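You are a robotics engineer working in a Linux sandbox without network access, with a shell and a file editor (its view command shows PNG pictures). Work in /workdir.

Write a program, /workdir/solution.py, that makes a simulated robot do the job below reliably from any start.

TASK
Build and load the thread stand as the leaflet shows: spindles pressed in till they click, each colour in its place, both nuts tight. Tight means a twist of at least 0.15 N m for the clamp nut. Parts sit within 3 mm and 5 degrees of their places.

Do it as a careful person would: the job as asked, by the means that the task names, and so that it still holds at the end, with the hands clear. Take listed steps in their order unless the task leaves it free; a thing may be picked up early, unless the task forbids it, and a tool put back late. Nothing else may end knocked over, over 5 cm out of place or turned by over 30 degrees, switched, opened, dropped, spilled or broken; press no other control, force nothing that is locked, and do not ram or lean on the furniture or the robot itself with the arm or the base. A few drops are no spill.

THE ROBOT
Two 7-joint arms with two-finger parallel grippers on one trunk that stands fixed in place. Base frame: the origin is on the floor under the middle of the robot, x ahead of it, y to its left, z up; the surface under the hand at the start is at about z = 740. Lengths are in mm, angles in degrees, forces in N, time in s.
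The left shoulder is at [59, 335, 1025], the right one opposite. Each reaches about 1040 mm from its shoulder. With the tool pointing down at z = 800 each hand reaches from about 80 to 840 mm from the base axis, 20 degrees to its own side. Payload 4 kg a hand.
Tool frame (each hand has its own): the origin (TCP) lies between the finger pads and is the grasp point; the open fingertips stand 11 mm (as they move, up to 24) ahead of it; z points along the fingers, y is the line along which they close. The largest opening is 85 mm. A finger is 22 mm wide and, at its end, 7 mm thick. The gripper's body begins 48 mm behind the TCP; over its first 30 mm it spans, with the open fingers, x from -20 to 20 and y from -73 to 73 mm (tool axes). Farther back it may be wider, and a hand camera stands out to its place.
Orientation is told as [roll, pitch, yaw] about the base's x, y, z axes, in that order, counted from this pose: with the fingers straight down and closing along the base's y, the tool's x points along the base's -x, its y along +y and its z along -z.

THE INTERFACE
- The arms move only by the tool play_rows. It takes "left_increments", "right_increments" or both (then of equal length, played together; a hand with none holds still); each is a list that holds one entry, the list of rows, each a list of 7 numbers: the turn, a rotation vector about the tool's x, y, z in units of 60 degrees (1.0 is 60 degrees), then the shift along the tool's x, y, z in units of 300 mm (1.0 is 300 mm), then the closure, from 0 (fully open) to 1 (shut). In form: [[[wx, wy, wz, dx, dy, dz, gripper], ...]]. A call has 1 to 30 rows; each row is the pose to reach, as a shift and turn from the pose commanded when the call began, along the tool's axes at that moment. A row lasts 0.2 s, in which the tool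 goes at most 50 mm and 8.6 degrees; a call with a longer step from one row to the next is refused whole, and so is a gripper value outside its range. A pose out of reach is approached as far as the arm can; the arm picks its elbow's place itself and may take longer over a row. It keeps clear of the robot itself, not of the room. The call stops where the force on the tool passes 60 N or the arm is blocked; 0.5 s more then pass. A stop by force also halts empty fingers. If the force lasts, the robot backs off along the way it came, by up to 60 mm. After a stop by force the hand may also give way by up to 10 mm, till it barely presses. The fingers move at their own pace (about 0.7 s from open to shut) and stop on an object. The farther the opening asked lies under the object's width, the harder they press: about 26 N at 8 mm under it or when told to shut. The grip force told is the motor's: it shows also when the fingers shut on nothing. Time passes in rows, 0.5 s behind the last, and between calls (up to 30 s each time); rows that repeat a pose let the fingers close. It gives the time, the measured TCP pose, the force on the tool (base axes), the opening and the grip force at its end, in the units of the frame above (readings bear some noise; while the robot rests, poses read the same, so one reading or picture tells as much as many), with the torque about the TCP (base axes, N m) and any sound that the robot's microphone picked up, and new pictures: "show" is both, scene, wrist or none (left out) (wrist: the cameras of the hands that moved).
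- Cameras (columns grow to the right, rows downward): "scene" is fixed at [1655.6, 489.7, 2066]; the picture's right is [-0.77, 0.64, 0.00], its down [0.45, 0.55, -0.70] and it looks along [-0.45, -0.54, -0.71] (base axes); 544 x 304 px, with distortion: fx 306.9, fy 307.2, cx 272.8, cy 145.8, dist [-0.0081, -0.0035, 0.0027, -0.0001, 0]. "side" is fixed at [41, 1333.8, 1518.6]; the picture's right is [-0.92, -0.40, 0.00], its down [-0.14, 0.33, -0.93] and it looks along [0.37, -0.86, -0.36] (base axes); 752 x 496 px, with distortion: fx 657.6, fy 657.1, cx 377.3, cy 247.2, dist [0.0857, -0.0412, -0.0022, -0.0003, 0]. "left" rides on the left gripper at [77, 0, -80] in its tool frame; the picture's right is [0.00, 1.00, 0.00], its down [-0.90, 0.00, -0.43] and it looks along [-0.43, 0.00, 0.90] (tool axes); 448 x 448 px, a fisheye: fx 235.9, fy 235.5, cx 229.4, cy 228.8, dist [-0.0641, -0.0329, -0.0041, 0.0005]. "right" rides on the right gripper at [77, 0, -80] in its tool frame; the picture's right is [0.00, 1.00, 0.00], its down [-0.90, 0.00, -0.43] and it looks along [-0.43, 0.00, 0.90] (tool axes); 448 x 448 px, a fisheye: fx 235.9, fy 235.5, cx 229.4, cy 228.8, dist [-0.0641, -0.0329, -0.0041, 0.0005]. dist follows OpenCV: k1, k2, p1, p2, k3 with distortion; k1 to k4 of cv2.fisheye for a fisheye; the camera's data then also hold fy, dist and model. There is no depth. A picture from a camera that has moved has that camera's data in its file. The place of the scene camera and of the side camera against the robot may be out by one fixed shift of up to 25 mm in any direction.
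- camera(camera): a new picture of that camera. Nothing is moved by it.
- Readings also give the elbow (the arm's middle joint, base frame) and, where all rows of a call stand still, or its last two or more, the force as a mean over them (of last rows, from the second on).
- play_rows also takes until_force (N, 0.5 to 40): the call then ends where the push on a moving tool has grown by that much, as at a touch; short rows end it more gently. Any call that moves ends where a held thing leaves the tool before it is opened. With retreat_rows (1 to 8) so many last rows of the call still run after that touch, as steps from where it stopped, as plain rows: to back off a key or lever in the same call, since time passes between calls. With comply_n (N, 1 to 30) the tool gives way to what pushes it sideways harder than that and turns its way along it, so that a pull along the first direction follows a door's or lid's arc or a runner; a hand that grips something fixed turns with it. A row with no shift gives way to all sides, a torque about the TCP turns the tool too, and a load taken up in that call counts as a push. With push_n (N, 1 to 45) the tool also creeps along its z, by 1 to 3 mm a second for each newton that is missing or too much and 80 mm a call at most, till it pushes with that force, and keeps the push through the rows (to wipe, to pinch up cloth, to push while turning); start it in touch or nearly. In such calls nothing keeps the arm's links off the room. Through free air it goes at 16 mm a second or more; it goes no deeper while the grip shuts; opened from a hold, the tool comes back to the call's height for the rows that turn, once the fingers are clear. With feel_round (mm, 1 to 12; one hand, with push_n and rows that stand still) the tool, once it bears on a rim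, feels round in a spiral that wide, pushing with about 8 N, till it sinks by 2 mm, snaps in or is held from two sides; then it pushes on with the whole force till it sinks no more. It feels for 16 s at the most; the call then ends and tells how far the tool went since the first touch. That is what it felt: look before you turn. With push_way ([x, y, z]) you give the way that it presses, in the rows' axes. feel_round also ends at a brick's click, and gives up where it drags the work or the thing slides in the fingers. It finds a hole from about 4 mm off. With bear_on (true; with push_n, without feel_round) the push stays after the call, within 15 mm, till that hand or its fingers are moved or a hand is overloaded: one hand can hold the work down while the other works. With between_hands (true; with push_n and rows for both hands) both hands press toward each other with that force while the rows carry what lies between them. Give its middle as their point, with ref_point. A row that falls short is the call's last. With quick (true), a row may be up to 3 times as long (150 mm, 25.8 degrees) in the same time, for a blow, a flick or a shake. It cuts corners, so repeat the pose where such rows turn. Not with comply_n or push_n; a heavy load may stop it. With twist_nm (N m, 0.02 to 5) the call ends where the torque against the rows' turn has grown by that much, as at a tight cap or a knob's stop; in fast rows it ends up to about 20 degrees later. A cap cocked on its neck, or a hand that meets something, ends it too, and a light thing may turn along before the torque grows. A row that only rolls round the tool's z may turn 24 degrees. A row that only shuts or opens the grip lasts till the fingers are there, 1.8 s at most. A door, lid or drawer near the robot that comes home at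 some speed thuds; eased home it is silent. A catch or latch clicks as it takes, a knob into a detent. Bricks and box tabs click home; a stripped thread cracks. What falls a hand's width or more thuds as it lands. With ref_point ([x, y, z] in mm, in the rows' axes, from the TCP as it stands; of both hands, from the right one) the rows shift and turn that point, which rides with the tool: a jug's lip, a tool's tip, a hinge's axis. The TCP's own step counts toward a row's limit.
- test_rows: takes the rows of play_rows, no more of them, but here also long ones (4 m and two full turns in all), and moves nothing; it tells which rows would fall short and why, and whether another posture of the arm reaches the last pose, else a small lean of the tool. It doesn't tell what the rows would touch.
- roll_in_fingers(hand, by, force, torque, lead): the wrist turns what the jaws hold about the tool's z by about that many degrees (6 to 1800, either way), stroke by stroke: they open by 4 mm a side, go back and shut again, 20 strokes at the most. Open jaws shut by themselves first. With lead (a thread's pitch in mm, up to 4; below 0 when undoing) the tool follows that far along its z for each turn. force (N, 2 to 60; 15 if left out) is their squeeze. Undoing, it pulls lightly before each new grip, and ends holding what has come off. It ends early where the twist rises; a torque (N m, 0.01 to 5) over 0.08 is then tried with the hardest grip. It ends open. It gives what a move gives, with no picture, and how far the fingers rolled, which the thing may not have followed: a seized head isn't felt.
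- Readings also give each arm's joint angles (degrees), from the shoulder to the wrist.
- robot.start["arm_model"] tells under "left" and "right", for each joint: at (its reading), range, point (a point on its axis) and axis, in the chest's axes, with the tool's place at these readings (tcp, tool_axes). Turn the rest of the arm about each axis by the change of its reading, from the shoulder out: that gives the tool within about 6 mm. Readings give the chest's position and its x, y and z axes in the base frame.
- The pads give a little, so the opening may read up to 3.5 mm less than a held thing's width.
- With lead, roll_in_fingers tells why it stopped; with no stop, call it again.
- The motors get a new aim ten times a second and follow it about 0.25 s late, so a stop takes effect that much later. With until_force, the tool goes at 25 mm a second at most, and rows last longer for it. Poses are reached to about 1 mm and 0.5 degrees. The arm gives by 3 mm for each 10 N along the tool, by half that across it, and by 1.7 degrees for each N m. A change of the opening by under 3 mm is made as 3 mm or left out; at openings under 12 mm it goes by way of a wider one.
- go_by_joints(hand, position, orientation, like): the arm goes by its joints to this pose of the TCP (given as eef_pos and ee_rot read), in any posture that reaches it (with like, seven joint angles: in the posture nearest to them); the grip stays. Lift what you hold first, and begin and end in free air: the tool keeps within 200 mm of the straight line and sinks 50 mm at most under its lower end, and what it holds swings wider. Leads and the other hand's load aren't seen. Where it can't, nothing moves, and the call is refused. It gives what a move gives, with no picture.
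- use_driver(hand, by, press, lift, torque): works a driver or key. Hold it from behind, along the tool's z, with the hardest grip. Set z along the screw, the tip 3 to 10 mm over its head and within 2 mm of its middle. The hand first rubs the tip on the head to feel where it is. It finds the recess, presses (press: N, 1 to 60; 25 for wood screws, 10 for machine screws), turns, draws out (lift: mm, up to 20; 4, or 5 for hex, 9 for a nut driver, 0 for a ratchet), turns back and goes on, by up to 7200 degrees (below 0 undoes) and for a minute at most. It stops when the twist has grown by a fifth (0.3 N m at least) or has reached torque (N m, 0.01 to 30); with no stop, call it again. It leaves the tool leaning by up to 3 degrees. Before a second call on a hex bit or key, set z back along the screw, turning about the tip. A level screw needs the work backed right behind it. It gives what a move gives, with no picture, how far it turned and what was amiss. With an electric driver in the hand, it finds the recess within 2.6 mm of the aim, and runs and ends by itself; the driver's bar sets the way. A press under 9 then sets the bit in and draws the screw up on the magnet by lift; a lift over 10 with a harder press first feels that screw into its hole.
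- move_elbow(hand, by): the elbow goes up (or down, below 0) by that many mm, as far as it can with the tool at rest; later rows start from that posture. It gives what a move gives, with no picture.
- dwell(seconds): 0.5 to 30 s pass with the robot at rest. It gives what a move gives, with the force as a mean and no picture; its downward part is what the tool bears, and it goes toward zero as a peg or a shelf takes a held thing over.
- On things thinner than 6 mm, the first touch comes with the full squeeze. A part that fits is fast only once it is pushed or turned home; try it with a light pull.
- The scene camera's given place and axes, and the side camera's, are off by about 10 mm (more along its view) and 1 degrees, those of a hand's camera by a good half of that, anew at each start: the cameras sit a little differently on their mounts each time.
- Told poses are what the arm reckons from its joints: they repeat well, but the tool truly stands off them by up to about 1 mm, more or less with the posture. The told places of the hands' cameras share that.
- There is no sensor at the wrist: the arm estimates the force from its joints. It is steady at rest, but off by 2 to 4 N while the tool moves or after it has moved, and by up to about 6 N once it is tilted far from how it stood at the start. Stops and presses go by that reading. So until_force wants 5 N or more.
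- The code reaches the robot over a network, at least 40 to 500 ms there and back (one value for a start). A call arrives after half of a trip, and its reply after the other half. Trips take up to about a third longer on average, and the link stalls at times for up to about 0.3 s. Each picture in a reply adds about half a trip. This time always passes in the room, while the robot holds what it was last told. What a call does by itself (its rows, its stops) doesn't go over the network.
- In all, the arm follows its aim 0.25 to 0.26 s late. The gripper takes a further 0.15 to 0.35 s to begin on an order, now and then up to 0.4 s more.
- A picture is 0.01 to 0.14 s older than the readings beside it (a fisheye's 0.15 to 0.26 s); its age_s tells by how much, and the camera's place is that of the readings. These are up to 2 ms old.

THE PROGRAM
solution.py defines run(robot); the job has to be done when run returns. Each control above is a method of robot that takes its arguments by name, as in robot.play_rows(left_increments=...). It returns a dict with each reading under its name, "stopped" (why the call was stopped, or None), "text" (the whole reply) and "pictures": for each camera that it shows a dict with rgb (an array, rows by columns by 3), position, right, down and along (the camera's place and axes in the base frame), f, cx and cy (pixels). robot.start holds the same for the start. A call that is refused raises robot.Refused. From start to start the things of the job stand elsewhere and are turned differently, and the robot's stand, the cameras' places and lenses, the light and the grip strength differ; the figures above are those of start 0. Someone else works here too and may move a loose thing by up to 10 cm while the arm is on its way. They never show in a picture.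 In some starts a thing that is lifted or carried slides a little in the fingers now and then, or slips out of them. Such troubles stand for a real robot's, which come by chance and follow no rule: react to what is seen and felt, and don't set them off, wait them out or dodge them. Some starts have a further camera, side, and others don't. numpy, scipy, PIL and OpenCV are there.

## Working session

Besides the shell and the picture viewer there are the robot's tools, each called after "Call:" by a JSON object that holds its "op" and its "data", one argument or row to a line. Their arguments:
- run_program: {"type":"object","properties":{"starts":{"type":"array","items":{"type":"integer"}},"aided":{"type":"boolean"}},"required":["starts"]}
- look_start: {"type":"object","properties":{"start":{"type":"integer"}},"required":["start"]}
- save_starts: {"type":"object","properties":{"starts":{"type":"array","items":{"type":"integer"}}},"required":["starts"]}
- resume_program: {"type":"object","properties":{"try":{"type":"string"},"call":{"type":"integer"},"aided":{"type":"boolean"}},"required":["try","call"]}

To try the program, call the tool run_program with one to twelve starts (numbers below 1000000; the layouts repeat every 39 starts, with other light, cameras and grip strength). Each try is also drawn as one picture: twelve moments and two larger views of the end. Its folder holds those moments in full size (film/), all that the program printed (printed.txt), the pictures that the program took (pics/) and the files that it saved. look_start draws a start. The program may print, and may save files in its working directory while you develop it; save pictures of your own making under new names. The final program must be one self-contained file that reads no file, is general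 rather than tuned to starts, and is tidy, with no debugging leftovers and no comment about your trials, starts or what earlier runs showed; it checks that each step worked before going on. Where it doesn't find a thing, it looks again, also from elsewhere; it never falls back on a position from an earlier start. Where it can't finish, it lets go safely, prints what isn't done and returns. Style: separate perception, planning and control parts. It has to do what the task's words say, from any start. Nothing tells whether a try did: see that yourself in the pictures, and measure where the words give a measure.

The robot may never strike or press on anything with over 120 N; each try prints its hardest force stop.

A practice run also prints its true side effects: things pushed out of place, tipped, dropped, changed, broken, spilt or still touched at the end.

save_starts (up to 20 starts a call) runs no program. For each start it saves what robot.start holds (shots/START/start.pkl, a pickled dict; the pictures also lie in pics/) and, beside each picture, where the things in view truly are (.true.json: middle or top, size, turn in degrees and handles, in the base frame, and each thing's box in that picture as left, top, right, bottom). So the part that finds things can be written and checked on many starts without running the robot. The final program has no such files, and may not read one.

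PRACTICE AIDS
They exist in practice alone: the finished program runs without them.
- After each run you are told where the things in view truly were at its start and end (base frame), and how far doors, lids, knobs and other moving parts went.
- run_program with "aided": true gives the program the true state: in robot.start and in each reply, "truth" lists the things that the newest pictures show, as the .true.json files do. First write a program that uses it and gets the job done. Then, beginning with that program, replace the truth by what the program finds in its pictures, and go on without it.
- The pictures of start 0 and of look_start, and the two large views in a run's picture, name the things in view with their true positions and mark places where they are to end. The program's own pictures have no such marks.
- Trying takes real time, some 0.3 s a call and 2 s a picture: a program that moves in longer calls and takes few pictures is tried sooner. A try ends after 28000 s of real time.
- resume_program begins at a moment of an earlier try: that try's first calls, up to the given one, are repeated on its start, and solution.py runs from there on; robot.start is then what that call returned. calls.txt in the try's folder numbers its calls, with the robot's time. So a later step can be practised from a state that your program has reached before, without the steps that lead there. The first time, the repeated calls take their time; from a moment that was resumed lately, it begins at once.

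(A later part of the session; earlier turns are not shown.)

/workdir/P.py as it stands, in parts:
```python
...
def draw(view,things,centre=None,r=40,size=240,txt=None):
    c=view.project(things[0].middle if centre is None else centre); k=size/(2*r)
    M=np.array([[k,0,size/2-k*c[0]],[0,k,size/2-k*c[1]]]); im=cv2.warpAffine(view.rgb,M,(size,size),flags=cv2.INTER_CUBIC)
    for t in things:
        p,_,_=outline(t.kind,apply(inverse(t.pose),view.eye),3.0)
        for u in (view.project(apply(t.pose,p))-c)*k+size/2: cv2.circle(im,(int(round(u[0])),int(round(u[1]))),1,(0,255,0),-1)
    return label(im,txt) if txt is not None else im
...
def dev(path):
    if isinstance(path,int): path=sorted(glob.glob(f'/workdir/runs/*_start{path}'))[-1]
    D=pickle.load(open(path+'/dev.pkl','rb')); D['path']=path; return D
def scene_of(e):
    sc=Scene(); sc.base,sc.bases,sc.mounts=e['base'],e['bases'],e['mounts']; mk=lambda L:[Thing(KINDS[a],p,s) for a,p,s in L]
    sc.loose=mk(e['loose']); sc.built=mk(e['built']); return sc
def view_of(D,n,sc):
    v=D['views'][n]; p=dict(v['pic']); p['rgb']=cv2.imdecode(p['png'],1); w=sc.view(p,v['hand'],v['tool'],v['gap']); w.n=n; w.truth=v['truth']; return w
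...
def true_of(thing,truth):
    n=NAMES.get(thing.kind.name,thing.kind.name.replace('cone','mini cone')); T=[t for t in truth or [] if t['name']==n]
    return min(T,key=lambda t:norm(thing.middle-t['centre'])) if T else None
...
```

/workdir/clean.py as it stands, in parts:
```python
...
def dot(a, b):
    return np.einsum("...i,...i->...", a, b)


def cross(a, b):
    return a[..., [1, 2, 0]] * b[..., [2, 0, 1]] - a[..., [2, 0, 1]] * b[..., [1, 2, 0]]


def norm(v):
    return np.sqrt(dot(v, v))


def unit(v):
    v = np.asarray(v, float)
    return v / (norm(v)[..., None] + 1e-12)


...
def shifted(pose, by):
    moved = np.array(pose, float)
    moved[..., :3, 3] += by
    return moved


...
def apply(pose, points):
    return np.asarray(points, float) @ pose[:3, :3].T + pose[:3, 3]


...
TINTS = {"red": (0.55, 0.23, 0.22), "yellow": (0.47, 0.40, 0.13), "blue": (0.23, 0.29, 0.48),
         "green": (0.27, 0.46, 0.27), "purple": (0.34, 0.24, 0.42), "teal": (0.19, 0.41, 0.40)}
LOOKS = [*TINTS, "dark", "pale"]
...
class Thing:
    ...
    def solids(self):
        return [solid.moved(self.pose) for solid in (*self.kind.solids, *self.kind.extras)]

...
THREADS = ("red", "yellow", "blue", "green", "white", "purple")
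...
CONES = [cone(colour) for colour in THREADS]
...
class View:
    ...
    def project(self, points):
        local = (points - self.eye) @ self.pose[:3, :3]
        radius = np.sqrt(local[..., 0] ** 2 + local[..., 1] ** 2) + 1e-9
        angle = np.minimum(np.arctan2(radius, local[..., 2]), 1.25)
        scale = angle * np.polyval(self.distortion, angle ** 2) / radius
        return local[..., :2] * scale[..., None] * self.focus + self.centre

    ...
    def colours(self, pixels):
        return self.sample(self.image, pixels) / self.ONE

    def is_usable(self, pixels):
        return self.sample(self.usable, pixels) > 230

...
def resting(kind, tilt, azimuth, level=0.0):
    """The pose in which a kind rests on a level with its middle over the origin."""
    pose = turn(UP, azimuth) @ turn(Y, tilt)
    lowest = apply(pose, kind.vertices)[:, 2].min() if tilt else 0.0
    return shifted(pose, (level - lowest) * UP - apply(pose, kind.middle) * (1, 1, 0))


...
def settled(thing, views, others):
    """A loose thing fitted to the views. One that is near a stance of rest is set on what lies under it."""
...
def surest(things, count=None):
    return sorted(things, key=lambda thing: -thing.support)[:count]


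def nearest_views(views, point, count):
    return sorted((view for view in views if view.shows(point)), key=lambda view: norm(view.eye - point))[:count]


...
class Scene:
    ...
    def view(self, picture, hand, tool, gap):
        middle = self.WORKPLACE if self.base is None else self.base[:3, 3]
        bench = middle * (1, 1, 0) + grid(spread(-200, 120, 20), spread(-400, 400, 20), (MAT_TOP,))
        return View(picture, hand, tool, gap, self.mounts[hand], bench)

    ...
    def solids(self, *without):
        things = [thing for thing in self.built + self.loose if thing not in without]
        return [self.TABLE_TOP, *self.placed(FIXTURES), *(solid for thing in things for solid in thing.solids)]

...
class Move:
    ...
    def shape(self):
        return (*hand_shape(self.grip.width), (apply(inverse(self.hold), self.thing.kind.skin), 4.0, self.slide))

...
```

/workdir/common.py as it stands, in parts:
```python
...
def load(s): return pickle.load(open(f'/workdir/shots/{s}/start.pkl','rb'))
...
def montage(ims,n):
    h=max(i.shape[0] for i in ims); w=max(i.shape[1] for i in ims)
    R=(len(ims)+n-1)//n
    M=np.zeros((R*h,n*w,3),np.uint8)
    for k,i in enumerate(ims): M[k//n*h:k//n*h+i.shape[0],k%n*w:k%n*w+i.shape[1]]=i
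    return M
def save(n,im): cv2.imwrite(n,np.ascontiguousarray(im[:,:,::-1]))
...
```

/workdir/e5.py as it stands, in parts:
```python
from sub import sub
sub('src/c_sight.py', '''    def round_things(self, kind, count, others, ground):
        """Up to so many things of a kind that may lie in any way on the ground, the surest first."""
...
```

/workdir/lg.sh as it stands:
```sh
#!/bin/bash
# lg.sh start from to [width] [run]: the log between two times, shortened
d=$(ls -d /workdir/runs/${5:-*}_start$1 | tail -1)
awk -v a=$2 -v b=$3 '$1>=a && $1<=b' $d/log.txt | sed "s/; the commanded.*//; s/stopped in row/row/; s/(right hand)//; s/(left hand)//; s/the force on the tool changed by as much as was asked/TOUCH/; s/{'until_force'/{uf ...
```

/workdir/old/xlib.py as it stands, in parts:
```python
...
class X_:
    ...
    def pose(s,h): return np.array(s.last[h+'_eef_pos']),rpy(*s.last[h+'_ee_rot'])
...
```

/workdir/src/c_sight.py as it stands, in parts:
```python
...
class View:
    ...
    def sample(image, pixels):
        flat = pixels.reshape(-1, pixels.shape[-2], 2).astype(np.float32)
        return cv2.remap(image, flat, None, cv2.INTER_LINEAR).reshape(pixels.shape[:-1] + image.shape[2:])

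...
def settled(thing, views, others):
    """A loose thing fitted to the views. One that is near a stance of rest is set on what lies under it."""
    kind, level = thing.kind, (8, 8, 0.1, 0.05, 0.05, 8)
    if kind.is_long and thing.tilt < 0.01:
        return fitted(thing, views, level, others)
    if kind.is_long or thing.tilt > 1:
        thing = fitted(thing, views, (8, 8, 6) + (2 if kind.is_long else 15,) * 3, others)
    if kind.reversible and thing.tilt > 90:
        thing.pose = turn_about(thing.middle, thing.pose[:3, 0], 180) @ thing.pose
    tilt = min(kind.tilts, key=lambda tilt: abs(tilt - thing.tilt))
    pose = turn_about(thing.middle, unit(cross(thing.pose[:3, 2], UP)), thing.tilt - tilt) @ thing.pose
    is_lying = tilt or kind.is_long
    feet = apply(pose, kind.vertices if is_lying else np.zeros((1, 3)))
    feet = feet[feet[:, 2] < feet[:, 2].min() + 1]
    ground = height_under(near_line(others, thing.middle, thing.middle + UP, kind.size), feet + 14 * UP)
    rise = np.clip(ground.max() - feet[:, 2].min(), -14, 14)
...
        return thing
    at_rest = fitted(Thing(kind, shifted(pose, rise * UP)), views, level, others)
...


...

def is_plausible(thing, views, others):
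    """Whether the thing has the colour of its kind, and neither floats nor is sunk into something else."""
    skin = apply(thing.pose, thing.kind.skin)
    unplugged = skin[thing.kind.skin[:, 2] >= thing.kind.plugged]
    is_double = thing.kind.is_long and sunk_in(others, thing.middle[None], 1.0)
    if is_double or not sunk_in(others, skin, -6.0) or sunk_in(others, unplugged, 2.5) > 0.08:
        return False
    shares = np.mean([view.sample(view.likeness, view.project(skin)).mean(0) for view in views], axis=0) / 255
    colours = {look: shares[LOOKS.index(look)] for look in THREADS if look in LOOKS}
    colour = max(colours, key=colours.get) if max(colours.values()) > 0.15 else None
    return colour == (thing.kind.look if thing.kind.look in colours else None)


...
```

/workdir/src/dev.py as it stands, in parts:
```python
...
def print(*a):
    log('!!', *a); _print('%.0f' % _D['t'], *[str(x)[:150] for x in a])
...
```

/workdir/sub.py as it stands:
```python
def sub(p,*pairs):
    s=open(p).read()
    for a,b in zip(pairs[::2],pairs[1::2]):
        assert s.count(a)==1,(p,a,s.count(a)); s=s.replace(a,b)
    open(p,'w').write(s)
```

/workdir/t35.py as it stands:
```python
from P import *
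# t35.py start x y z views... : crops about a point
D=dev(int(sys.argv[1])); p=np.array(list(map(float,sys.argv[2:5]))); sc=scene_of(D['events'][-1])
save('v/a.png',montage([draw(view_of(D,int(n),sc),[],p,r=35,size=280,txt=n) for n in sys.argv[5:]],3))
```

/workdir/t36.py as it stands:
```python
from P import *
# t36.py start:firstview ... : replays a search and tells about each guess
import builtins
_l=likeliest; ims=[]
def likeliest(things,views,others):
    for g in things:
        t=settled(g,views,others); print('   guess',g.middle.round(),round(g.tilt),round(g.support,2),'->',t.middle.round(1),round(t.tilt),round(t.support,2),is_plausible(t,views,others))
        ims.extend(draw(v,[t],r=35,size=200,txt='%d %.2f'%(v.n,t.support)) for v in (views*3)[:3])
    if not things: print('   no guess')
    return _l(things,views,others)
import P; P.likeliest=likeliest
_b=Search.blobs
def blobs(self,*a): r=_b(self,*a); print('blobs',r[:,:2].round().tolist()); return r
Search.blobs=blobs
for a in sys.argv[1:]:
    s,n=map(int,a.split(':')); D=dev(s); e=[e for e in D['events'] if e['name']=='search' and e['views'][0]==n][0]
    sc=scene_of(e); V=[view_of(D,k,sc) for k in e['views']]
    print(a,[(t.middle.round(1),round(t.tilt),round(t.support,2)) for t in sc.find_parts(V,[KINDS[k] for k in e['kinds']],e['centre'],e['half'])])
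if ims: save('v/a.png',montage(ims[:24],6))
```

```bash
cd /workdir; ./lg.sh 94 498 523 260; echo; ./lg.sh 79 255 300 200; echo;  ./lg.sh 90 565 600 200
```

```text
 503.7 l 21 [332.1,480.6,1099.5] [-0,0,90] F [0,-0,-0] gap 85.1 
 510 r 26 [278.9,201.5,865.7] [0,-0,120] F [0,1,0] gap 85.1 
 510 recheck True red cone view 68 0.70 moved [0.4,0.2,-0] true-seen [0.2,0.2,-0.1] tilt 0/0
 511.9 r 1 [279,201.4,865.8] [0,-0,120] F [0,1,0] gap 52 
 512.9 r 2 [278.7,201.4,832.9] [-0,0,120] F [-1,1,0] gap 52 
 515.3 r 9 {uf: 10} [278.5,201.9,797.3] [-0,0,120] F [-1,1,0] gap 52 
 517.3 r 1 [277.9,201.9,797.9] [0,0,120] F [-0,2,-1] gap 40 
 518.5 r 30 [278.2,202.1,836.9] [0,0,120] F [-0,0,-1] gap 40 ["right hand out of reach, approached as far as the arm can: row 2 (row 2: the arm would meet the robots body; short by 12 mm and 3 degrees)"]
 518.5 !! Setback with the red cone: the right hand did not get there: out of reach
 518.5 PLAN DROP OFF red cone right detour to [439,112,753] tilt 0 cost 0.7 from [278,202,786] tilt 0 tool 0 0 hold [0.1,0,45.8] w 38.5 52.5 52.5 0.5s
 521 r 30 [267.1,212.2,867.8] [-3,0,123] F [-1,-1,-1] gap 40 ["right hand out of reach, approached as far as the arm can: row 3 (row 3: the arm would meet the robots body; short by 18 mm and 3 degrees)"]
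 521 !! Setback with the red cone: the right hand did not get there: out of reach
 521 PLAN DROP OFF red cone right detour to [439,112,753] tilt 0 cost 0.7 from [278,202,786] tilt 0 tool 0 0 hold [0.1,0,45.8] w 38.5 52.5 52.5 0.4s
 522.4 r 30 [266.5,212.8,869.6] [-3,0,124] F [-2,-1,-1] gap 40 ["right hand out of reach, approached as far as the arm can: row 1 (row 1: the arm would meet the robots body; short by 24 mm and 3 degrees)"]
 522.4 !! Setback with the red cone: the right hand did not get there: out of reach
 522.4 PLAN DROP OFF red cone right detour to [439,112,753] tilt 0 cost 0.7 from [278,202,786] tilt 0 tool 0 0 hold [0.1,0,45.8] w 38.5 52.5 52.5 0.4s

 255.8 r 16 [579.7,-58.1,844.9] [-0,60,160] F [0,-0,2] gap 12.7 
 255.8 hold view 43 NONE [0,0,0] 0 true-seen [0.4,-0.3,-1.2] tilt 0/0
 258.9 r 13 {uf: 10} [579.6,-58.5,810.5] [-0,60,160] F [1,-1,0] gap 12.7 ["row 12 : TOUCH
 258.9 height 10.8
 269.5 r 6 {push_n: 12, feel_round: 7} [579.6,-59.1,800.2] [-3,61,157] F [0,-0,2] gap 12.7 [went: [0.4, -0.9, -10.4], row 6 : SANK
 269.5 height 0.9
 272.6 r 16 {uf: 25} [578.9,-58.5,799.2] [-3,62,156] F [-3,-1,4] gap 12.7 ["row 13 : TOUCH
 272.6 !! Setback with spindle 2: it does not go home
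 272.6 PLAN DROP OFF spindle right detour to [678,-437,764] tilt 39 cost 1.2 from [679,-457,764] tilt 106 tool 21 21 hold [19.1,0,29.3] w 12.9 26.9 26.9 0.4s
 279.9 r 30 [667,-371.2,993.9] [-7,-3,-125] F [-1,-0,0] gap 12.7 
 284 r 18 [678.3,-432.9,858.2] [-0,21,-100] F [-3,-0,1] gap 12.7 
 284 hold view 44 NONE [0,0,0] 0 true-seen [-0.7,0.9,1.1] tilt 46/39
 288.1 r 17 {uf: 10} [678,-433.3,796.4] [0,21,-100] F [-2,0,7] gap 12.7 
 288.8 r 1 [678.1,-433.3,796.6] [0,21,-100] F [-0,0,2] gap 12.7 
 290.2 r 1 [678.1,-433.2,796.5] [-0,21,-100] F [-1,0,1] gap 26.9 
 291.7 r 4 [675.3,-445.4,864.1] [0,21,-100] F [0,0,2] gap 26.9 
 293.2 r 1 [675.4,-445.4,864.2] [0,21,-100] F [0,1,2] gap 85.2 
 293.2 recheck True spindle view 45 1.00 moved [1.2,-3.4,0.2] true-seen [-1.8,0.6,-0.4] tilt 38/39
 293.2 PLAN spindle 2: spindle right direct cost 1.7 from [681,-429,777] tilt 39 tool 11 50 hold [-7.7,0,31.9] w 12.9 26.9 26.9 2.1s

 570.6 l 30 [568.7,343.8,1046.6] [46,-18,-145] F [3,-1,3] gap 85.1 
 573.4 l 11 [540.9,313.4,838.3] [-0,-46,-100] F [1,-3,2] gap 85.1 
 573.4 recheck True spindle view 75 0.98 moved [0.1,0.4,-0] true-seen [-0.4,-0.7,0.1] tilt 106/106
 575.5 l 1 [541,313.5,838.6] [-0,-46,-100] F [1,-3,2] gap 27.4 
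 576.5 l 2 [541.3,313.3,803.6] [-0,-46,-100] F [2,-2,2] gap 27.4 
 578.9 l 9 {uf: 10} [538,289,778.9] [-0,-46,-100] F [1,-1,1] gap 27.4 
 580.1 l 1 [537.9,289.2,780] [-0,-46,-100] F [1,-0,1] gap 12.9 
 582.1 l 4 [537,288.1,867.8] [0,-46,-100] F [3,-1,1] gap 12.9 
 582.1 !! Setback with spindle 6: the robot refused a move: it found no way there; nothing moved
 582.1 PLAN DROP OFF spindle left detour to [470,157,764] tilt 39 cost 1.2 from [534,274,764] tilt 106 tool 21 21 hold [19.9,0,29.5] w 12.9 26.9 26.9 0.6s
 586.8 l 16 [470.4,160.8,858.7] [0,21,-100] F [1,-1,1] gap 12.9 
 586.8 hold view 76 change [0.1,0.3,-0.2] 0.3 true-seen [-0,-0.6,-0.6] tilt 38/39
 591.4 l 17 {uf: 10} [471,160.6,798.6] [0,21,-100] F [1,-1,3] gap 12.9 ["row 17 : TOUCH
 592.6 l 1 [471,160.6,798.6] [0,21,-100] F [1,-1,2] gap 26.3 
 594.1 l 4 [468.3,147.5,866.3] [0,21,-100] F [1,-0,1] gap 26.3 
 595.8 l 1 [468.4,147.8,866.1] [0,21,-100] F [1,-0,1] gap 84.7 
 595.8 recheck True spindle view 77 0.99 moved [0.3,0.1,-0.2] true-seen [0.1,0,0] tilt 39/39
 595.8 PLAN spindle 6: spindle left direct cost 1.5 from [472,169,777] tilt 39 tool 19 20 hold [2.8,0,38.1] w 12.9 26.9 26.9 0.6s
```

```bash
cd /workdir && for a in "72 1040 1180" "72 1635 1700" "92 768 810" "115 530 870" "104 415 470"; do echo == $a; ./lg.sh $a 190 | grep -v "^ *[0-9.]* [lr] [0-9]" ; done
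```

```text
== 72 1040 1180
1043.7 height 0
1043.7 height 0
1047.7 in place True view 158 true-seen [0.6,-0.2,-0.1] tilt 0/0
1047.7 PLAN the yellow cone: yellow cone left direct cost 0.4 from [491,204,786] tilt 0 tool 10 10 hold [-0.5,0,45.2] w 38.5 52.5 52.5 0.5s
1050.7 recheck False yellow cone view 159 0.85 moved [0,0,0] true-seen [-0.7,-0.4,-0.1] tilt 0/0
1050.7 !! Setback with the yellow cone: it is not where it was seen
1064.7 recheck True purple cone view 161 0.78 moved [-0,-0.1,0] true-seen [-0.5,0,-0.1] tilt 0/0
1064.7 search [yellow cone] [491,204,752] [190,190] views 160 3 0s
1064.7 found yellow cone [490,204,786] 0.77 tilt 0 true-seen [-0.4,-0.3,-0.1] tilt 0/0
1077.3 search [yellow cone] [490,204,786] [71,71] views 163 3 1s
1077.3 search [yellow cone] [491,204,752] [190,190] views 160 3 1s
1110 search [yellow cone] [605,-15,770] [290,590] views 166 12 2s
1110 found yellow cone [491,204,786] 0.82 tilt 0 true-seen [-0.6,0.1,-0.1] tilt 0/0
1110 PLAN the yellow cone: yellow cone right direct cost 0.4 from [491,204,786] tilt 0 tool 10 10 hold [0.8,0,47.1] w 38.5 52.5 52.5 0.4s
1116.1 recheck False yellow cone view 178 0.82 moved [0,0,0] true-seen [-0.6,0.1,-0.1] tilt 0/0
1116.1 !! Setback with the yellow cone: it is not where it was seen
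1135.2 recheck True purple cone view 180 0.77 moved [0.2,-0,0] true-seen [-0.7,0.1,-0.1] tilt 0/0
1135.2 search [yellow cone] [491,204,752] [190,190] views 179 3 0s
1135.2 found yellow cone [491,204,786] 0.67 tilt 0 true-seen [-0.6,0.3,-0.1] tilt 0/0
1147.9 search [yellow cone] [491,204,786] [71,71] views 182 3 0s
1147.9 found yellow cone [490,204,786] 0.70 tilt 0 true-seen [-0,0,-0.1] tilt 0/0
1147.9 PLAN the yellow cone: yellow cone left direct cost 0.4 from [490,204,786] tilt 0 tool 10 10 hold [-0.5,0,45.2] w 38.5 52.5 52.5 0.4s
1151.1 recheck True yellow cone view 185 0.92 moved [0.2,0.5,0] true-seen [-0.3,-0.5,-0.1] tilt 0/0
1165.6 hold view 186 change [-0.2,0.2,0.1] 0.4 true-seen [0.8,-0.1,-0.2] tilt 0/1
1170.8 height 4.6
1170.8 height 4.6
1174.8 in place True view 187 true-seen [0.7,-0.2,-0.1] tilt 0/0
1174.8 PLAN the blue cone: blue cone left direct cost 0.4 from [679,164,786] tilt 0 tool 10 10 hold [0.5,0,45.2] w 38.5 52.5 52.5 0.5s
== 72 1635 1700
1644.5 recheck False nut view 215 0.69 moved [0,0,0] no truth
1644.5 !! Setback with the right nut: it is not where it was seen
1656.4 search [nut] [642,-239,752] [190,190] views 216 3 1s
1687.3 search [nut] [605,-15,770] [290,590] views 219 12 2s
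1687.3 found nut [384,-200,750] 0.51 tilt 81 no truth
== 92 768 810
 769.7 in place True view 83 true-seen [0.7,-0.3,0.9] tilt 0/0
 769.7 PLAN the blue cone: blue cone left direct cost 0.4 from [618,239,785] tilt 0 tool 10 10 hold [-0.8,0,47.1] w 38.5 52.5 52.5 0.6s
 776 recheck False blue cone view 84 0.79 moved [0,0,0] true-seen [21.7,21,-14.4] tilt 94/0
 776 !! Setback with the blue cone: it is not where it was seen
 786.4 recheck True green cone view 85 0.73 moved [-0.2,0.5,0] true-seen [0.6,-1.2,0.6] tilt 0/0
 786.4 search [blue cone] [618,239,752] [190,190] views 85 3 2s
 786.4 found blue cone [640,261,771] 0.79 tilt 94 true-seen [-0.1,-1.1,-0.4] tilt 94/94
 800.7 search [blue cone] [640,261,771] [71,71] views 88 3 0s
 800.7 found blue cone [640,261,771] 0.87 tilt 94 true-seen [-0.4,-0.8,-0.4] tilt 94/94
 800.7 PLAN the blue cone: blue cone left direct cost 5.4 from [640,261,771] tilt 94 tool 34 60 hold [-11.2,0,52.5] w 38.5 52.5 52.5 0.4s
 806.7 recheck True blue cone view 91 0.87 moved [-0.3,-0.4,-0] true-seen [-0,-0.4,-0.4] tilt 94/94
== 115 530 870
 535.8 !! Setback with the red cone: the left hand did not get there: row 20 : the held thing left the tool
 535.8 PLAN DROP OFF red cone left detour to [651,308,753] tilt 0 cost 0.5 from [670,333,786] tilt 0 tool 0 0 hold [-0.2,0,45.6] w 38.5 52.5 52.5 0.3s
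 542.8 !! Setback with the red cone: it has slipped out of the fingers
 555.6 recheck True green cone view 68 0.74 moved [-0.3,-0,0] true-seen [1.1,-0.7,0.2] tilt 0/0
 555.6 search [red cone] [651,308,752] [190,190] views 68 3 2s
 589.6 search [red cone] [604,86,770] [290,590] views 71 12 7s
 589.6 found red cone [657,234,780] 0.53 tilt 174 true-seen [0.6,1.3,8.7] tilt 11/174
 608.2 search [red cone] [657,234,780] [71,71] views 83 3 2s
 608.2 search [red cone] [604,86,770] [290,590] views 71 12 3s
 653.1 search [red cone] [604,86,770] [290,590] views 71 26 6s
 653.1 found red cone [657,234,780] 0.53 tilt 174 true-seen [0.6,1.3,8.7] tilt 11/174
 673.6 search [red cone] [657,234,780] [71,71] views 100 3 3s
 673.6 search [red cone] [604,86,770] [290,590] views 71 26 4s
 774.5 search [red cone] [604,86,770] [290,590] views 71 58 9s
 774.5 found red cone [659,233,779] 0.45 tilt 174 true-seen [-1.1,1.8,10] tilt 11/174
 797.5 search [red cone] [659,233,779] [71,71] views 135 3 2s
 797.5 search [red cone] [604,86,770] [290,590] views 71 58 5s
 797.5 PLAN the red cone: red cone left detour to [645,341,775] tilt 94 cost 12.4 from [657,234,780] tilt 174 tool 45 46 hold [11,0,24.7] w 38.5 52.5 52.5 1.6s
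 811.3 recheck False red cone view 138 0.27 moved [0,0,0] true-seen [0.6,1.3,8.7] tilt 11/174
 811.3 !! Setback with the red cone: it is not where it was seen
 822.1 follow base [0,0,0]
 832.4 recheck True green cone view 142 0.73 moved [-0,-0,0] true-seen [1.1,-0.7,0.2] tilt 0/0
 832.4 search [red cone] [657,234,752] [190,190] views 142 3 1s
 867.3 search [red cone] [604,86,770] [290,590] views 145 12 3s
 867.3 found red cone [657,234,781] 0.46 tilt 174 true-seen [0.6,1.1,7.7] tilt 11/174
== 104 415 470
 424.4 hold view 49 change [0.3,-0.4,-0.2] 0.2 true-seen [-0.5,-0.1,-0.7] tilt 39/39
 426.8 !! Setback with spindle 4: it has slipped out of the fingers
 442.6 search [spindle] [662,-110,752] [190,190] views 51 3 0s
 442.6 found spindle [667,-75,764] 0.97 tilt 106 true-seen [-1.3,-0.3,0.2] tilt 106/106
 442.6 PLAN spindle 4: spindle right detour to [663,-110,764] tilt 39 cost 7.3 from [667,-75,764] tilt 106 tool 6 61 hold [16.3,0,18.6] w 12.9 26.9 26.9 9.9s
 459.1 recheck True spindle view 54 0.97 moved [0.1,-0.4,0] true-seen [-1.4,0,0.2] tilt 106/106
```

```bash
cd /workdir && cat t18.py; export OMP_NUM_THREADS=1; python3 t18.py 72:159 72:178; cp v/a.png v/b.png; python3 t35.py 115 657 234 785 83 84 85; python3 - <<'EOF'
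import cv2,numpy as np
a,b=cv2.imread('/workdir/v/a.png'),cv2.imread('/workdir/v/b.png'); w=max(a.shape[1],b.shape[1])
p=lambda x:np.pad(x,((0,0),(0,w-x.shape[1]),(0,0)))
cv2.imwrite('/workdir/v/a.png',np.vstack([p(b),p(a)])); print(a.shape,b.shape)
EOF
```

```text
from P import *
# replays rechecks: t18.py start:view ...
ims=[]
for a in sys.argv[1:]:
    s,n=map(int,a.split(':')); D=dev(s); e=[e for e in D['events'] if e['name']=='recheck' and e['views'][0]==n][0]
    sc=scene_of(e); th=sc.loose[e['index']]; v=view_of(D,n,sc); th.views=[view_of(D,k,sc) for k in e['earlier']]; earlier=list(th.views)
    if th.kind is BAR and D['path'].count('014'): th.pose=sc.base@STORES[2][1]; th.views=[]
    old=Thing(th.kind,th.pose.copy()); others=sc.solids(th); V=[v]+th.views[:3]
    seen=settled(th,V,others); one=fitted(seen,[v],(2,2,.1,.05,.05,.05),others,reaches=(3,2,2))
    print(a,th.kind.name,e['earlier'],'support',round(seen.support,2),round(one.support,2),is_plausible(seen,V,others),err(old,v.truth),'>',err(seen,v.truth),'->',sc.recheck(th,v),err(th,v.truth))
    r=200 if th.kind.is_long else 50
    ims+=[draw(v,[old],r=r,size=300,txt=a),draw(v,[seen],old.middle,r=r,size=300)]
    ims+=[draw(earlier[0],[seen],old.middle,r=r*.6,size=300)] if earlier else [ims[-1]*0]
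save('v/a.png',montage(ims,6 if len(ims)>9 else 3))
72:159 yellow cone [14, 12, 11, 16] support 0.86 0.9 False [-0.7, -0.4, -0.1] tilt 0/0 > [-0.7, -0.7, -0.1] tilt 0/0 -> False [-0.7, -0.4, -0.1] tilt 0/0
72:178 yellow cone [171, 170, 169, 166] support 0.91 0.92 False [-0.6, 0.1, -0.1] tilt 0/0 > [0.2, -0.2, -0.1] tilt 0/0 -> False [-0.6, 0.1, -0.1] tilt 0/0
(280, 840, 3) (600, 900, 3)
```

View /workdir/v/a.png

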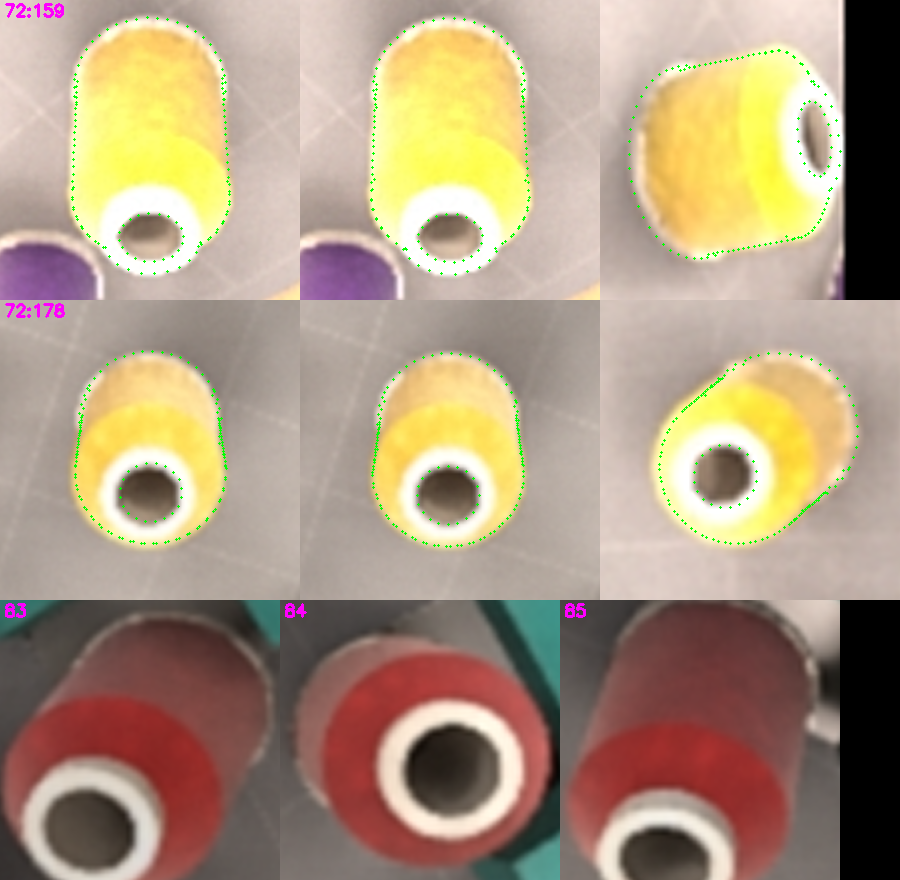

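```bash
cd /workdir && cat > t50.py <<'EOF'
from P import *
import collections
R=[]
for path in sorted(sum((glob.glob(f'/workdir/runs/{r}_start*') for r in sys.argv[1:]),[])):
    try: D=dev(path)
    except Exception: continue
    E=[e for e in D['events'] if e['name']=='plan'][:1]; jobs=[]
    for e in E:
        sc=scene_of(e); V=[view_of(D,k,sc) for k in range(1,min(21,len(D['views'])))]
        jobs+=[(t,nearest_views(V,t.middle,4)) for t in sc.loose if t.kind in CONES]
    for e in D['events']:
        if e['name']=='recheck' and e['views'][0]<len(D['views']) and 'cone' in e['loose'][e['index']][0]:
            sc=scene_of(e); t=sc.loose[e['index']]; v=view_of(D,e['views'][0],sc); u=true_of(t,v.truth)
            if u is not None and norm(t.middle-u['centre'])<4: jobs.append((t,[v]))
    for t,vs in jobs:
        sk=t.kind.skin; p=apply(t.pose,sk[(sk[:,2]>8)&(sk[:,2]<60)&(norm(sk[:,:2])>15)])
        c=np.vstack([v.colours(v.project(p))[v.is_usable(v.project(p))] for v in vs])+.02
        if len(c): R.append((path[14:],t.kind.name,len(vs),np.median(c/c.sum(1,keepdims=True),0)-1/3,np.median(c.max(1))))
pickle.dump(R,open('tmp/col%s.pkl'%sys.argv[1],'wb'))
EOF
export OMP_NUM_THREADS=1; (timeout 550 python3 t50.py 017 014 &  timeout 550 python3 t50.py 016 015; wait); python3 - <<'EOF'
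import pickle,numpy as np
R=pickle.load(open('/workdir/tmp/col017.pkl','rb'))+pickle.load(open('/workdir/tmp/col016.pkl','rb'))
for k in sorted({r[1] for r in R}):
    v=np.array([r[3] for r in R if r[1]==k]); z=v@np.exp(2j*np.pi*np.arange(3)/3)*np.sqrt(2/3); m=np.angle(z.mean()); h=np.degrees(np.angle(z*np.exp(-1j*m))+m)
    print(k,len(v),'sat',np.percentile(abs(z),[0,5,50,95,100]).round(3),'hue',np.percentile(h,[0,5,50,95,100]).round())
EOF
```

```text
blue cone 76 sat [0.046 0.052 0.074 0.106 0.166] hue [-133. -131. -129. -123. -112.]
green cone 78 sat [0.05  0.052 0.061 0.123 0.139] hue [ 96. 103. 114. 120. 121.]
purple cone 75 sat [0.039 0.047 0.055 0.08  0.123] hue [-90. -88. -82. -56. -53.]
red cone 76 sat [0.094 0.102 0.124 0.231 0.256] hue [1. 2. 3. 7. 8.]
white cone 78 sat [0.006 0.01  0.018 0.032 0.049] hue [ 26.  31.  39.  48. 170.]
yellow cone 76 sat [0.09  0.109 0.136 0.158 0.182] hue [42. 42. 45. 50. 62.]
```

```bash
cd /workdir && sed -i 's/np.median(c\/c.sum(1,keepdims=True),0)-1\/3,np.median(c.max(1))/(c\/c.sum(1,keepdims=True)-1\/3).astype(np.float32)/' t50.py && export OMP_NUM_THREADS=1; (timeout 550 python3 t50.py 017 014 &  timeout 550 python3 t50.py 016 015; wait); cat > t51.py <<'EOF'
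from P import *
R=pickle.load(open('/workdir/tmp/col017.pkl','rb'))+pickle.load(open('/workdir/tmp/col016.pkl','rb'))
names=[n for n in THREADS if n!='white']; T=np.array([TINTS[n] for n in names])-1/3
for q in (50,65,75):
  print('percentile',q)
  for k in sorted({r[1] for r in R}):
    S=[]
    for r in R:
        if r[1]!=k: continue
        c=r[3]; along=c@unit(T).T; across=np.sqrt(np.maximum(dot(c,c)[:,None]-along**2,0))
        S.append(np.percentile((along-across)/norm(T),q,axis=0))
    S=np.array(S); n=k.split()[0]
    if n=='white': print('  ',k,'max',S.max(0).round(2))
    else:
        i=names.index(n); print('  ',k,'own',np.percentile(S[:,i],[0,5,50]).round(2),'least lead',(S[:,i]-np.delete(S,i,1).max(1)).min().round(2))
EOF
python3 t51.py
```

```text
percentile 50
   blue cone own [0.14 0.23 0.37] least lead 0.07
   green cone own [0.15 0.24 0.32] least lead 0.16
   purple cone own [0.01 0.16 0.38] least lead 0.03
   red cone own [0.33 0.37 0.44] least lead 0.34
   white cone max [ 0.07  0.12 -0.04 -0.04 -0.07]
   yellow cone own [0.28 0.39 0.49] least lead 0.38
percentile 65
   blue cone own [0.29 0.36 0.51] least lead 0.21
   green cone own [0.26 0.36 0.44] least lead 0.24
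   purple cone own [0.27 0.37 0.51] least lead 0.26
   red cone own [0.42 0.46 0.57] least lead 0.42
   white cone max [ 0.1   0.18  0.03 -0.02 -0.05]
   yellow cone own [0.39 0.5  0.6 ] least lead 0.41
percentile 75
   blue cone own [0.42 0.48 0.62] least lead 0.29
   green cone own [0.42 0.45 0.56] least lead 0.37
   purple cone own [0.44 0.49 0.62] least lead 0.37
   red cone own [0.51 0.56 0.67] least lead 0.49
   white cone max [ 0.12  0.2   0.05  0.01 -0.04]
   yellow cone own [0.44 0.57 0.68] least lead 0.44
```

```bash
cd /workdir && cat > e6.py <<'EOF'
from sub import sub
sub('src/c_sight.py', '''def is_plausible(thing, views, others):
''', '''def thread_look(cone_like, views):
    """The look of what the views show where a cone has its thread. It goes by hue, as bright light pales colours."""
    skin, looks = cone_like.kind.skin, [look for look in THREADS if look in TINTS]
    points = apply(cone_like.pose, skin[(np.abs(skin[:, 2] - 34) < 26) & (norm(skin[:, :2]) > 15)])
    colours = [view.colours(view.project(points))[view.is_usable(view.project(points))] for view in views]
    colours = np.vstack([*colours, np.ones(3)]) + 0.02
    tinges, tints = colours / colours.sum(1, keepdims=True) - 1 / 3, np.array([TINTS[look] for look in looks]) - 1 / 3
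    along, across = tinges @ unit(tints).T, norm(cross(tinges[:, None], unit(tints)))
    scores = np.percentile((along - across) / norm(tints), 75, axis=0)
    return looks[scores.argmax()] if scores.max() > 0.31 else "pale"


def is_plausible(thing, views, others):
''', '''    shares = np.mean([view.sample(view.likeness, view.project(skin)).mean(0) for view in views], axis=0) / 255
    colours = {look: shares[LOOKS.index(look)] for look in THREADS if look in LOOKS}
    colour = max(colours, key=colours.get) if max(colours.values()) > 0.15 else None
    return colour == (thing.kind.look if thing.kind.look in colours else None)
''', '''    if thing.kind in CONES:
        return thread_look(thing, views) == thing.kind.look
    shares = np.mean([view.sample(view.likeness, view.project(skin)).mean(0) for view in views], axis=0) / 255
    return all(share < 0.15 for look, share in zip(LOOKS, shares) if look in THREADS)
''', '''    if kind.is_long or thing.tilt > 1:
''', '''    if thing.tilt > 1 or not kind.reversible:
''', '''    rise = np.clip(ground.max() - feet[:, 2].min(), -14, 14)
    if abs(thing.tilt - tilt) > 12 or is_lying and np.ptp(ground) > 1:
''', '''    rise = np.clip(ground.max() - feet[:, 2].min(), -14, 14)
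    if abs(thing.tilt - tilt) > 12 or ground.max() > ground.min() + 1:
''', "    return at_rest if not is_lying or at_rest.support > thing.support - 0.12 else thing",
"    return at_rest if kind.reversible and not tilt or at_rest.support > thing.support - 0.12 else thing",
'''    is_lying = tilt or kind.is_long
    feet = apply(pose, kind.vertices if is_lying else np.zeros((1, 3)))
''', '''    feet = apply(pose, kind.vertices if tilt or kind.is_long else np.zeros((1, 3)))
''')
EOF
python3 e6.py; export OMP_NUM_THREADS=1; python3 t18.py 72:159 72:178;  python3 t36.py 115:83 115:142 115:68| cut -c1-150; ./lg.sh 115 867 1020 190 | grep -v "^ *[0-9.]* [lr] [0-9]" | head -20
```

```text
72:159 yellow cone [14, 12, 11, 16] support 0.86 0.9 True [-0.7, -0.4, -0.1] tilt 0/0 > [-0.7, -0.7, -0.1] tilt 0/0 -> True [-0.7, -0.7, -0.1] tilt 0/0
72:178 yellow cone [171, 170, 169, 166] support 0.9 0.89 True [-0.6, 0.1, -0.1] tilt 0/0 > [0.2, -0.2, -0.1] tilt 0/0 -> True [0.2, -0.2, -0.1] tilt 0/0
blobs [[659.0, 242.0], [609.0, 162.0], [654.0, 195.0], [586.0, 182.0], [626.0, 185.0], [666.0, 162.0], [684.0, 185.0], [716.0, 235.0], [714.0, 187.0]]
   guess [656. 237. 786.] 180 0.48 -> [655.1 234.5 777.4] 179 0.35 False
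   guess [656. 232. 786.] 0 0.35 -> [658.1 231.9 785.8] 0 0.38 True
   guess [626. 177. 795.] 115 0.23 -> [625.5 176.8 794.7] 114 0.24 False
   guess [664. 220. 795.] 115 0.27 -> [662.2 217.9 795.6] 111 0.21 True
   guess [666. 185. 786.] 180 0.25 -> [666.8 184.4 799.2] 180 0.23 False
   guess [656. 177. 795.] 115 0.25 -> [655.6 177.3 793. ] 116 0.17 False
   guess [661. 170. 772.] 94 0.25 -> [661.2 170.4 781.9] 94 0.21 False
   guess [601. 192. 777.] 115 0.29 -> [598.6 192.8 775.8] 115 0.25 False
   guess [611. 192. 777.] 115 0.28 -> [610.9 192.3 775.3] 115 0.18 False
   guess [609. 192. 777.] 115 0.29 -> [608.1 191.7 780.3] 113 0.19 False
   guess [601. 195. 772.] 94 0.25 -> [601.3 193.9 773. ] 95 0.31 False
   guess [604. 200. 777.] 115 0.24 -> [603.3 200.9 780.2] 115 0.32 False
   guess [601. 192. 777.] 115 0.22 -> [598.6 192.8 775.8] 115 0.25 False
   guess [651. 182. 795.] 115 0.27 -> [652.8 183.2 792.2] 118 0.21 False
   guess [654. 177. 777.] 115 0.26 -> [653.1 177.1 777. ] 108 0.23 False
   guess [659. 177. 784.] 70 0.26 -> [658.  180.9 784.1] 59 0.22 False
   guess [661. 170. 772.] 94 0.24 -> [659.6 172.  764.5] 89 0.44 False
   guess [661. 172. 777.] 115 0.27 -> [660.8 170.3 774.1] 110 0.2 False
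   guess [661. 170. 772.] 94 0.26 -> [659.6 172.  764.5] 89 0.44 False
   guess [709. 185. 804.] 0 0.24 -> [708.  184.5 793.7] 0 0.21 False
   guess [661. 172. 784.] 70 0.24 -> [662.9 174.9 782. ] 66 0.23 False
   no guess
   guess [699. 170. 772.] 94 0.22 -> [699.  171.1 771.8] 94 0.3 False
115:83 []
blobs [[657.0, 241.0], [567.0, 59.0], [592.0, 96.0], [467.0, 74.0], [657.0, 66.0], [517.0, 84.0], [535.0, 89.0], [552.0, 179.0], [617.0, 174.0]]
   guess [655. 231. 786.] 0 0.41 -> [656.6 233.1 783.6] 10 0.58 False
   guess [655. 234. 786.] 180 0.4 -> [654.7 231.  781.6] 175 0.39 True
   no guess
   no guess
   guess [475.  51. 772.] 94 0.22 -> [476.2  49.6 773.8] 89 0.46 False
   guess [657.  69. 777.] 115 0.31 -> [658.2  67.  776.5] 121 0.32 False
   guess [647.  64. 772.] 94 0.26 -> [647.9  64.8 786.2] 94 0.21 False
   guess [662.  66. 777.] 115 0.25 -> [663.2  64.9 773.3] 111 0.26 False
   guess [652.  66. 777.] 115 0.24 -> [650.9  71.4 774.8] 121 0.4 False
   guess [517.  84. 784.] 70 0.3 -> [516.7  85.4 781.8] 67 0.35 False
   guess [517.  84. 784.] 70 0.28 -> [518.4  85.2 781.9] 73 0.27 False
   guess [517.  94. 802.] 70 0.27 -> [520.8  95.9 803.7] 68 0.31 False
   guess [515.  64. 777.] 115 0.25 -> [515.4  59.8 777.2] 113 0.3 False
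   guess [517.  84. 784.] 70 0.29 -> [518.4  85.2 781.9] 73 0.27 False
   guess [552. 109. 772.] 94 0.28 -> [551.6 109.6 768.1] 88 0.46 False
   guess [517.  86. 784.] 70 0.27 -> [516.9  86.2 782.3] 67 0.36 False
   guess [517.  96. 802.] 70 0.27 -> [520.4  96.2 803.8] 69 0.31 False
   guess [567. 189. 784.] 70 0.23 -> [566.9 190.4 782.8] 70 0.32 False
   guess [610. 191. 777.] 115 0.27 -> [608.1 190.4 779.6] 112 0.22 False
   guess [607. 196. 772.] 94 0.25 -> [605.4 193.2 775.9] 83 0.23 False
   guess [600. 191. 777.] 115 0.23 -> [599.9 191.6 774.4] 122 0.31 False
115:142 []
blobs [[658.0, 240.0], [553.0, 193.0], [656.0, 208.0], [666.0, 118.0], [556.0, 128.0], [603.0, 165.0], [616.0, 193.0], [608.0, 118.0], [611.0, 145.0]]
   guess [658. 238. 786.] 180 0.43 -> [657.4 235.1 782.3] 176 0.36 True
   guess [658. 230. 786.] 0 0.33 -> [658.4 231.7 790.4] 4 0.45 True
   guess [546. 170. 777.] 115 0.24 -> [543.9 171.2 776.4] 111 0.23 False
   guess [646. 183. 784.] 70 0.29 -> [647.5 182.1 781.3] 71 0.33 False
   guess [656. 235. 786.] 180 0.26 -> [657.2 234.6 781.1] 176 0.37 True
   guess [656. 233. 786.] 0 0.26 -> [657.2 233.8 785.9] 10 0.55 True
   guess [651. 225. 795.] 115 0.26 -> [650.8 223.1 788.9] 120 0.32 True
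   guess [656. 130. 772.] 94 0.29 -> [652.7 130.  767.8] 99 0.42 False
   guess [653. 138. 777.] 115 0.28 -> [654.1 134.3 773.1] 115 0.29 False
   guess [553. 128. 772.] 94 0.27 -> [551.5 125.6 767. ] 102 0.34 False
   guess [558. 138. 772.] 94 0.23 -> [559.9 137.4 769.2] 97 0.32 False
   no guess
   guess [603. 190. 777.] 115 0.3 -> [604.1 185.7 779.7] 104 0.23 False
   guess [601. 198. 772.] 94 0.26 -> [602.3 194.4 772.4] 92 0.29 False
   guess [618. 210. 784.] 70 0.23 -> [619.4 210.  784.2] 69 0.3 False
   guess [636. 188. 802.] 70 0.23 -> [634.3 186.4 803.7] 62 0.23 False
   no guess
   no guess
115:68 [(array([657.2, 233.8, 785.9]), 10, np.float64(0.55))]
 867.3 search [red cone] [604,86,770] [290,590] views 145 12 3s
 867.3 found red cone [657,234,781] 0.46 tilt 174 true-seen [0.6,1.1,7.7] tilt 11/174
 883.3 search [red cone] [657,234,781] [71,71] views 157 3 2s
 883.3 search [red cone] [604,86,770] [290,590] views 145 12 2s
 925.7 search [red cone] [604,86,770] [290,590] views 145 26 4s
 925.7 found red cone [657,234,782] 0.45 tilt 175 true-seen [0.5,0.5,7.4] tilt 11/175
 944 search [red cone] [657,234,782] [71,71] views 174 3 2s
 944 search [red cone] [604,86,770] [290,590] views 145 26 3s
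```

```bash
cd /workdir && cat > t52.py <<'EOF'
from P import *
D=dev(115); ims=[]
for n in (83,142,68):
    e=[e for e in D['events'] if e['name']=='search' and e['views'][0]==n][0]
    sc=scene_of(e); V=[view_of(D,k,sc) for k in e['views']]; k=CONES[0]; o=sc.solids(); R=[]
    for az in range(0,360,30):
        t=Thing(k,resting(k,11,az)); t.pose=shifted(t.pose,np.array([657.6,235.3,788.7])-t.middle); t=settled(t,V,o); R.append(t)
    t=surest(R)[0]; print(n,[round(float(t.support),2) for t in R],t.middle,t.tilt,t.pose[:3,2],is_plausible(t,V,o))
    ims+=[draw(v,[t],r=60,size=300,txt=v.n) for v in V]
save('v/a.png',montage(ims[:6],3))
EOF
export OMP_NUM_THREADS=1; python3 t52.py;  ./lg.sh 115 1020 1200 190 | grep -v "^ *[0-9.]* [lr] [0-9]" | head -12
```

```text
83 [0.48, 0.88, 0.88, 0.9, 0.88, 0.89, 0.41, 0.25, 0.33, 0.28, 0.35, 0.34] [657.39 235.93 789.06] 11.11660472564657 [-0.    0.19  0.98] True
142 [0.83, 0.85, 0.84, 0.84, 0.85, 0.85, 0.85, 0.57, 0.55, 0.38, 0.39, 0.8] [657.74 235.5  788.64] 11.562947543407203 [-0.01  0.2   0.98] True
68 [0.8, 0.81, 0.83, 0.8, 0.81, 0.81, 0.54, 0.37, 0.36, 0.34, 0.33, 0.33] [657.54 235.34 788.73] 11.493480806731021 [-0.01  0.2   0.98] True
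1043.2 search [red cone] [604,86,770] [290,590] views 145 58 7s
1043.2 PLAN the red cone: red cone left detour to [634,337,775] tilt 94 cost 15.9 from [657,234,781] tilt 174 tool 43 46 hold [-12.3,0,23.2] w 38.5 52.5 52.5 1.7s
1060.7 recheck True red cone view 209 0.49 moved [0.4,1.2,0.9] true-seen [0.2,-0.1,6.8] tilt 11/175
1078.1 hold view 210 NONE [0,0,0] 0 true-seen [-3,6.8,0.5] tilt 78/94
1085.2 recheck True red cone view 211 0.91 moved [-10.2,8.6,-0.3] true-seen [1.6,-2.4,-0.7] tilt 94/94
1100.2 follow base [0,0,0]
1100.2 PLAN the red cone: red cone left direct cost 4.7 from [640,316,772] tilt 94 tool 35 60 hold [12.7,0,49.9] w 38.5 52.5 52.5 0.4s
1110.4 recheck True red cone view 215 0.92 moved [0.2,-0.3,0] true-seen [1.4,-2.1,-0.7] tilt 94/94
1127.1 hold view 216 change [-0.2,0.7,-0.8] 0.8 true-seen [1,-1.8,-0.3] tilt 1/1
1132.4 height 1.8
1132.4 height 1.8
1136.5 in place True view 217 true-seen [1.6,-0.7,0.2] tilt 0/0
```

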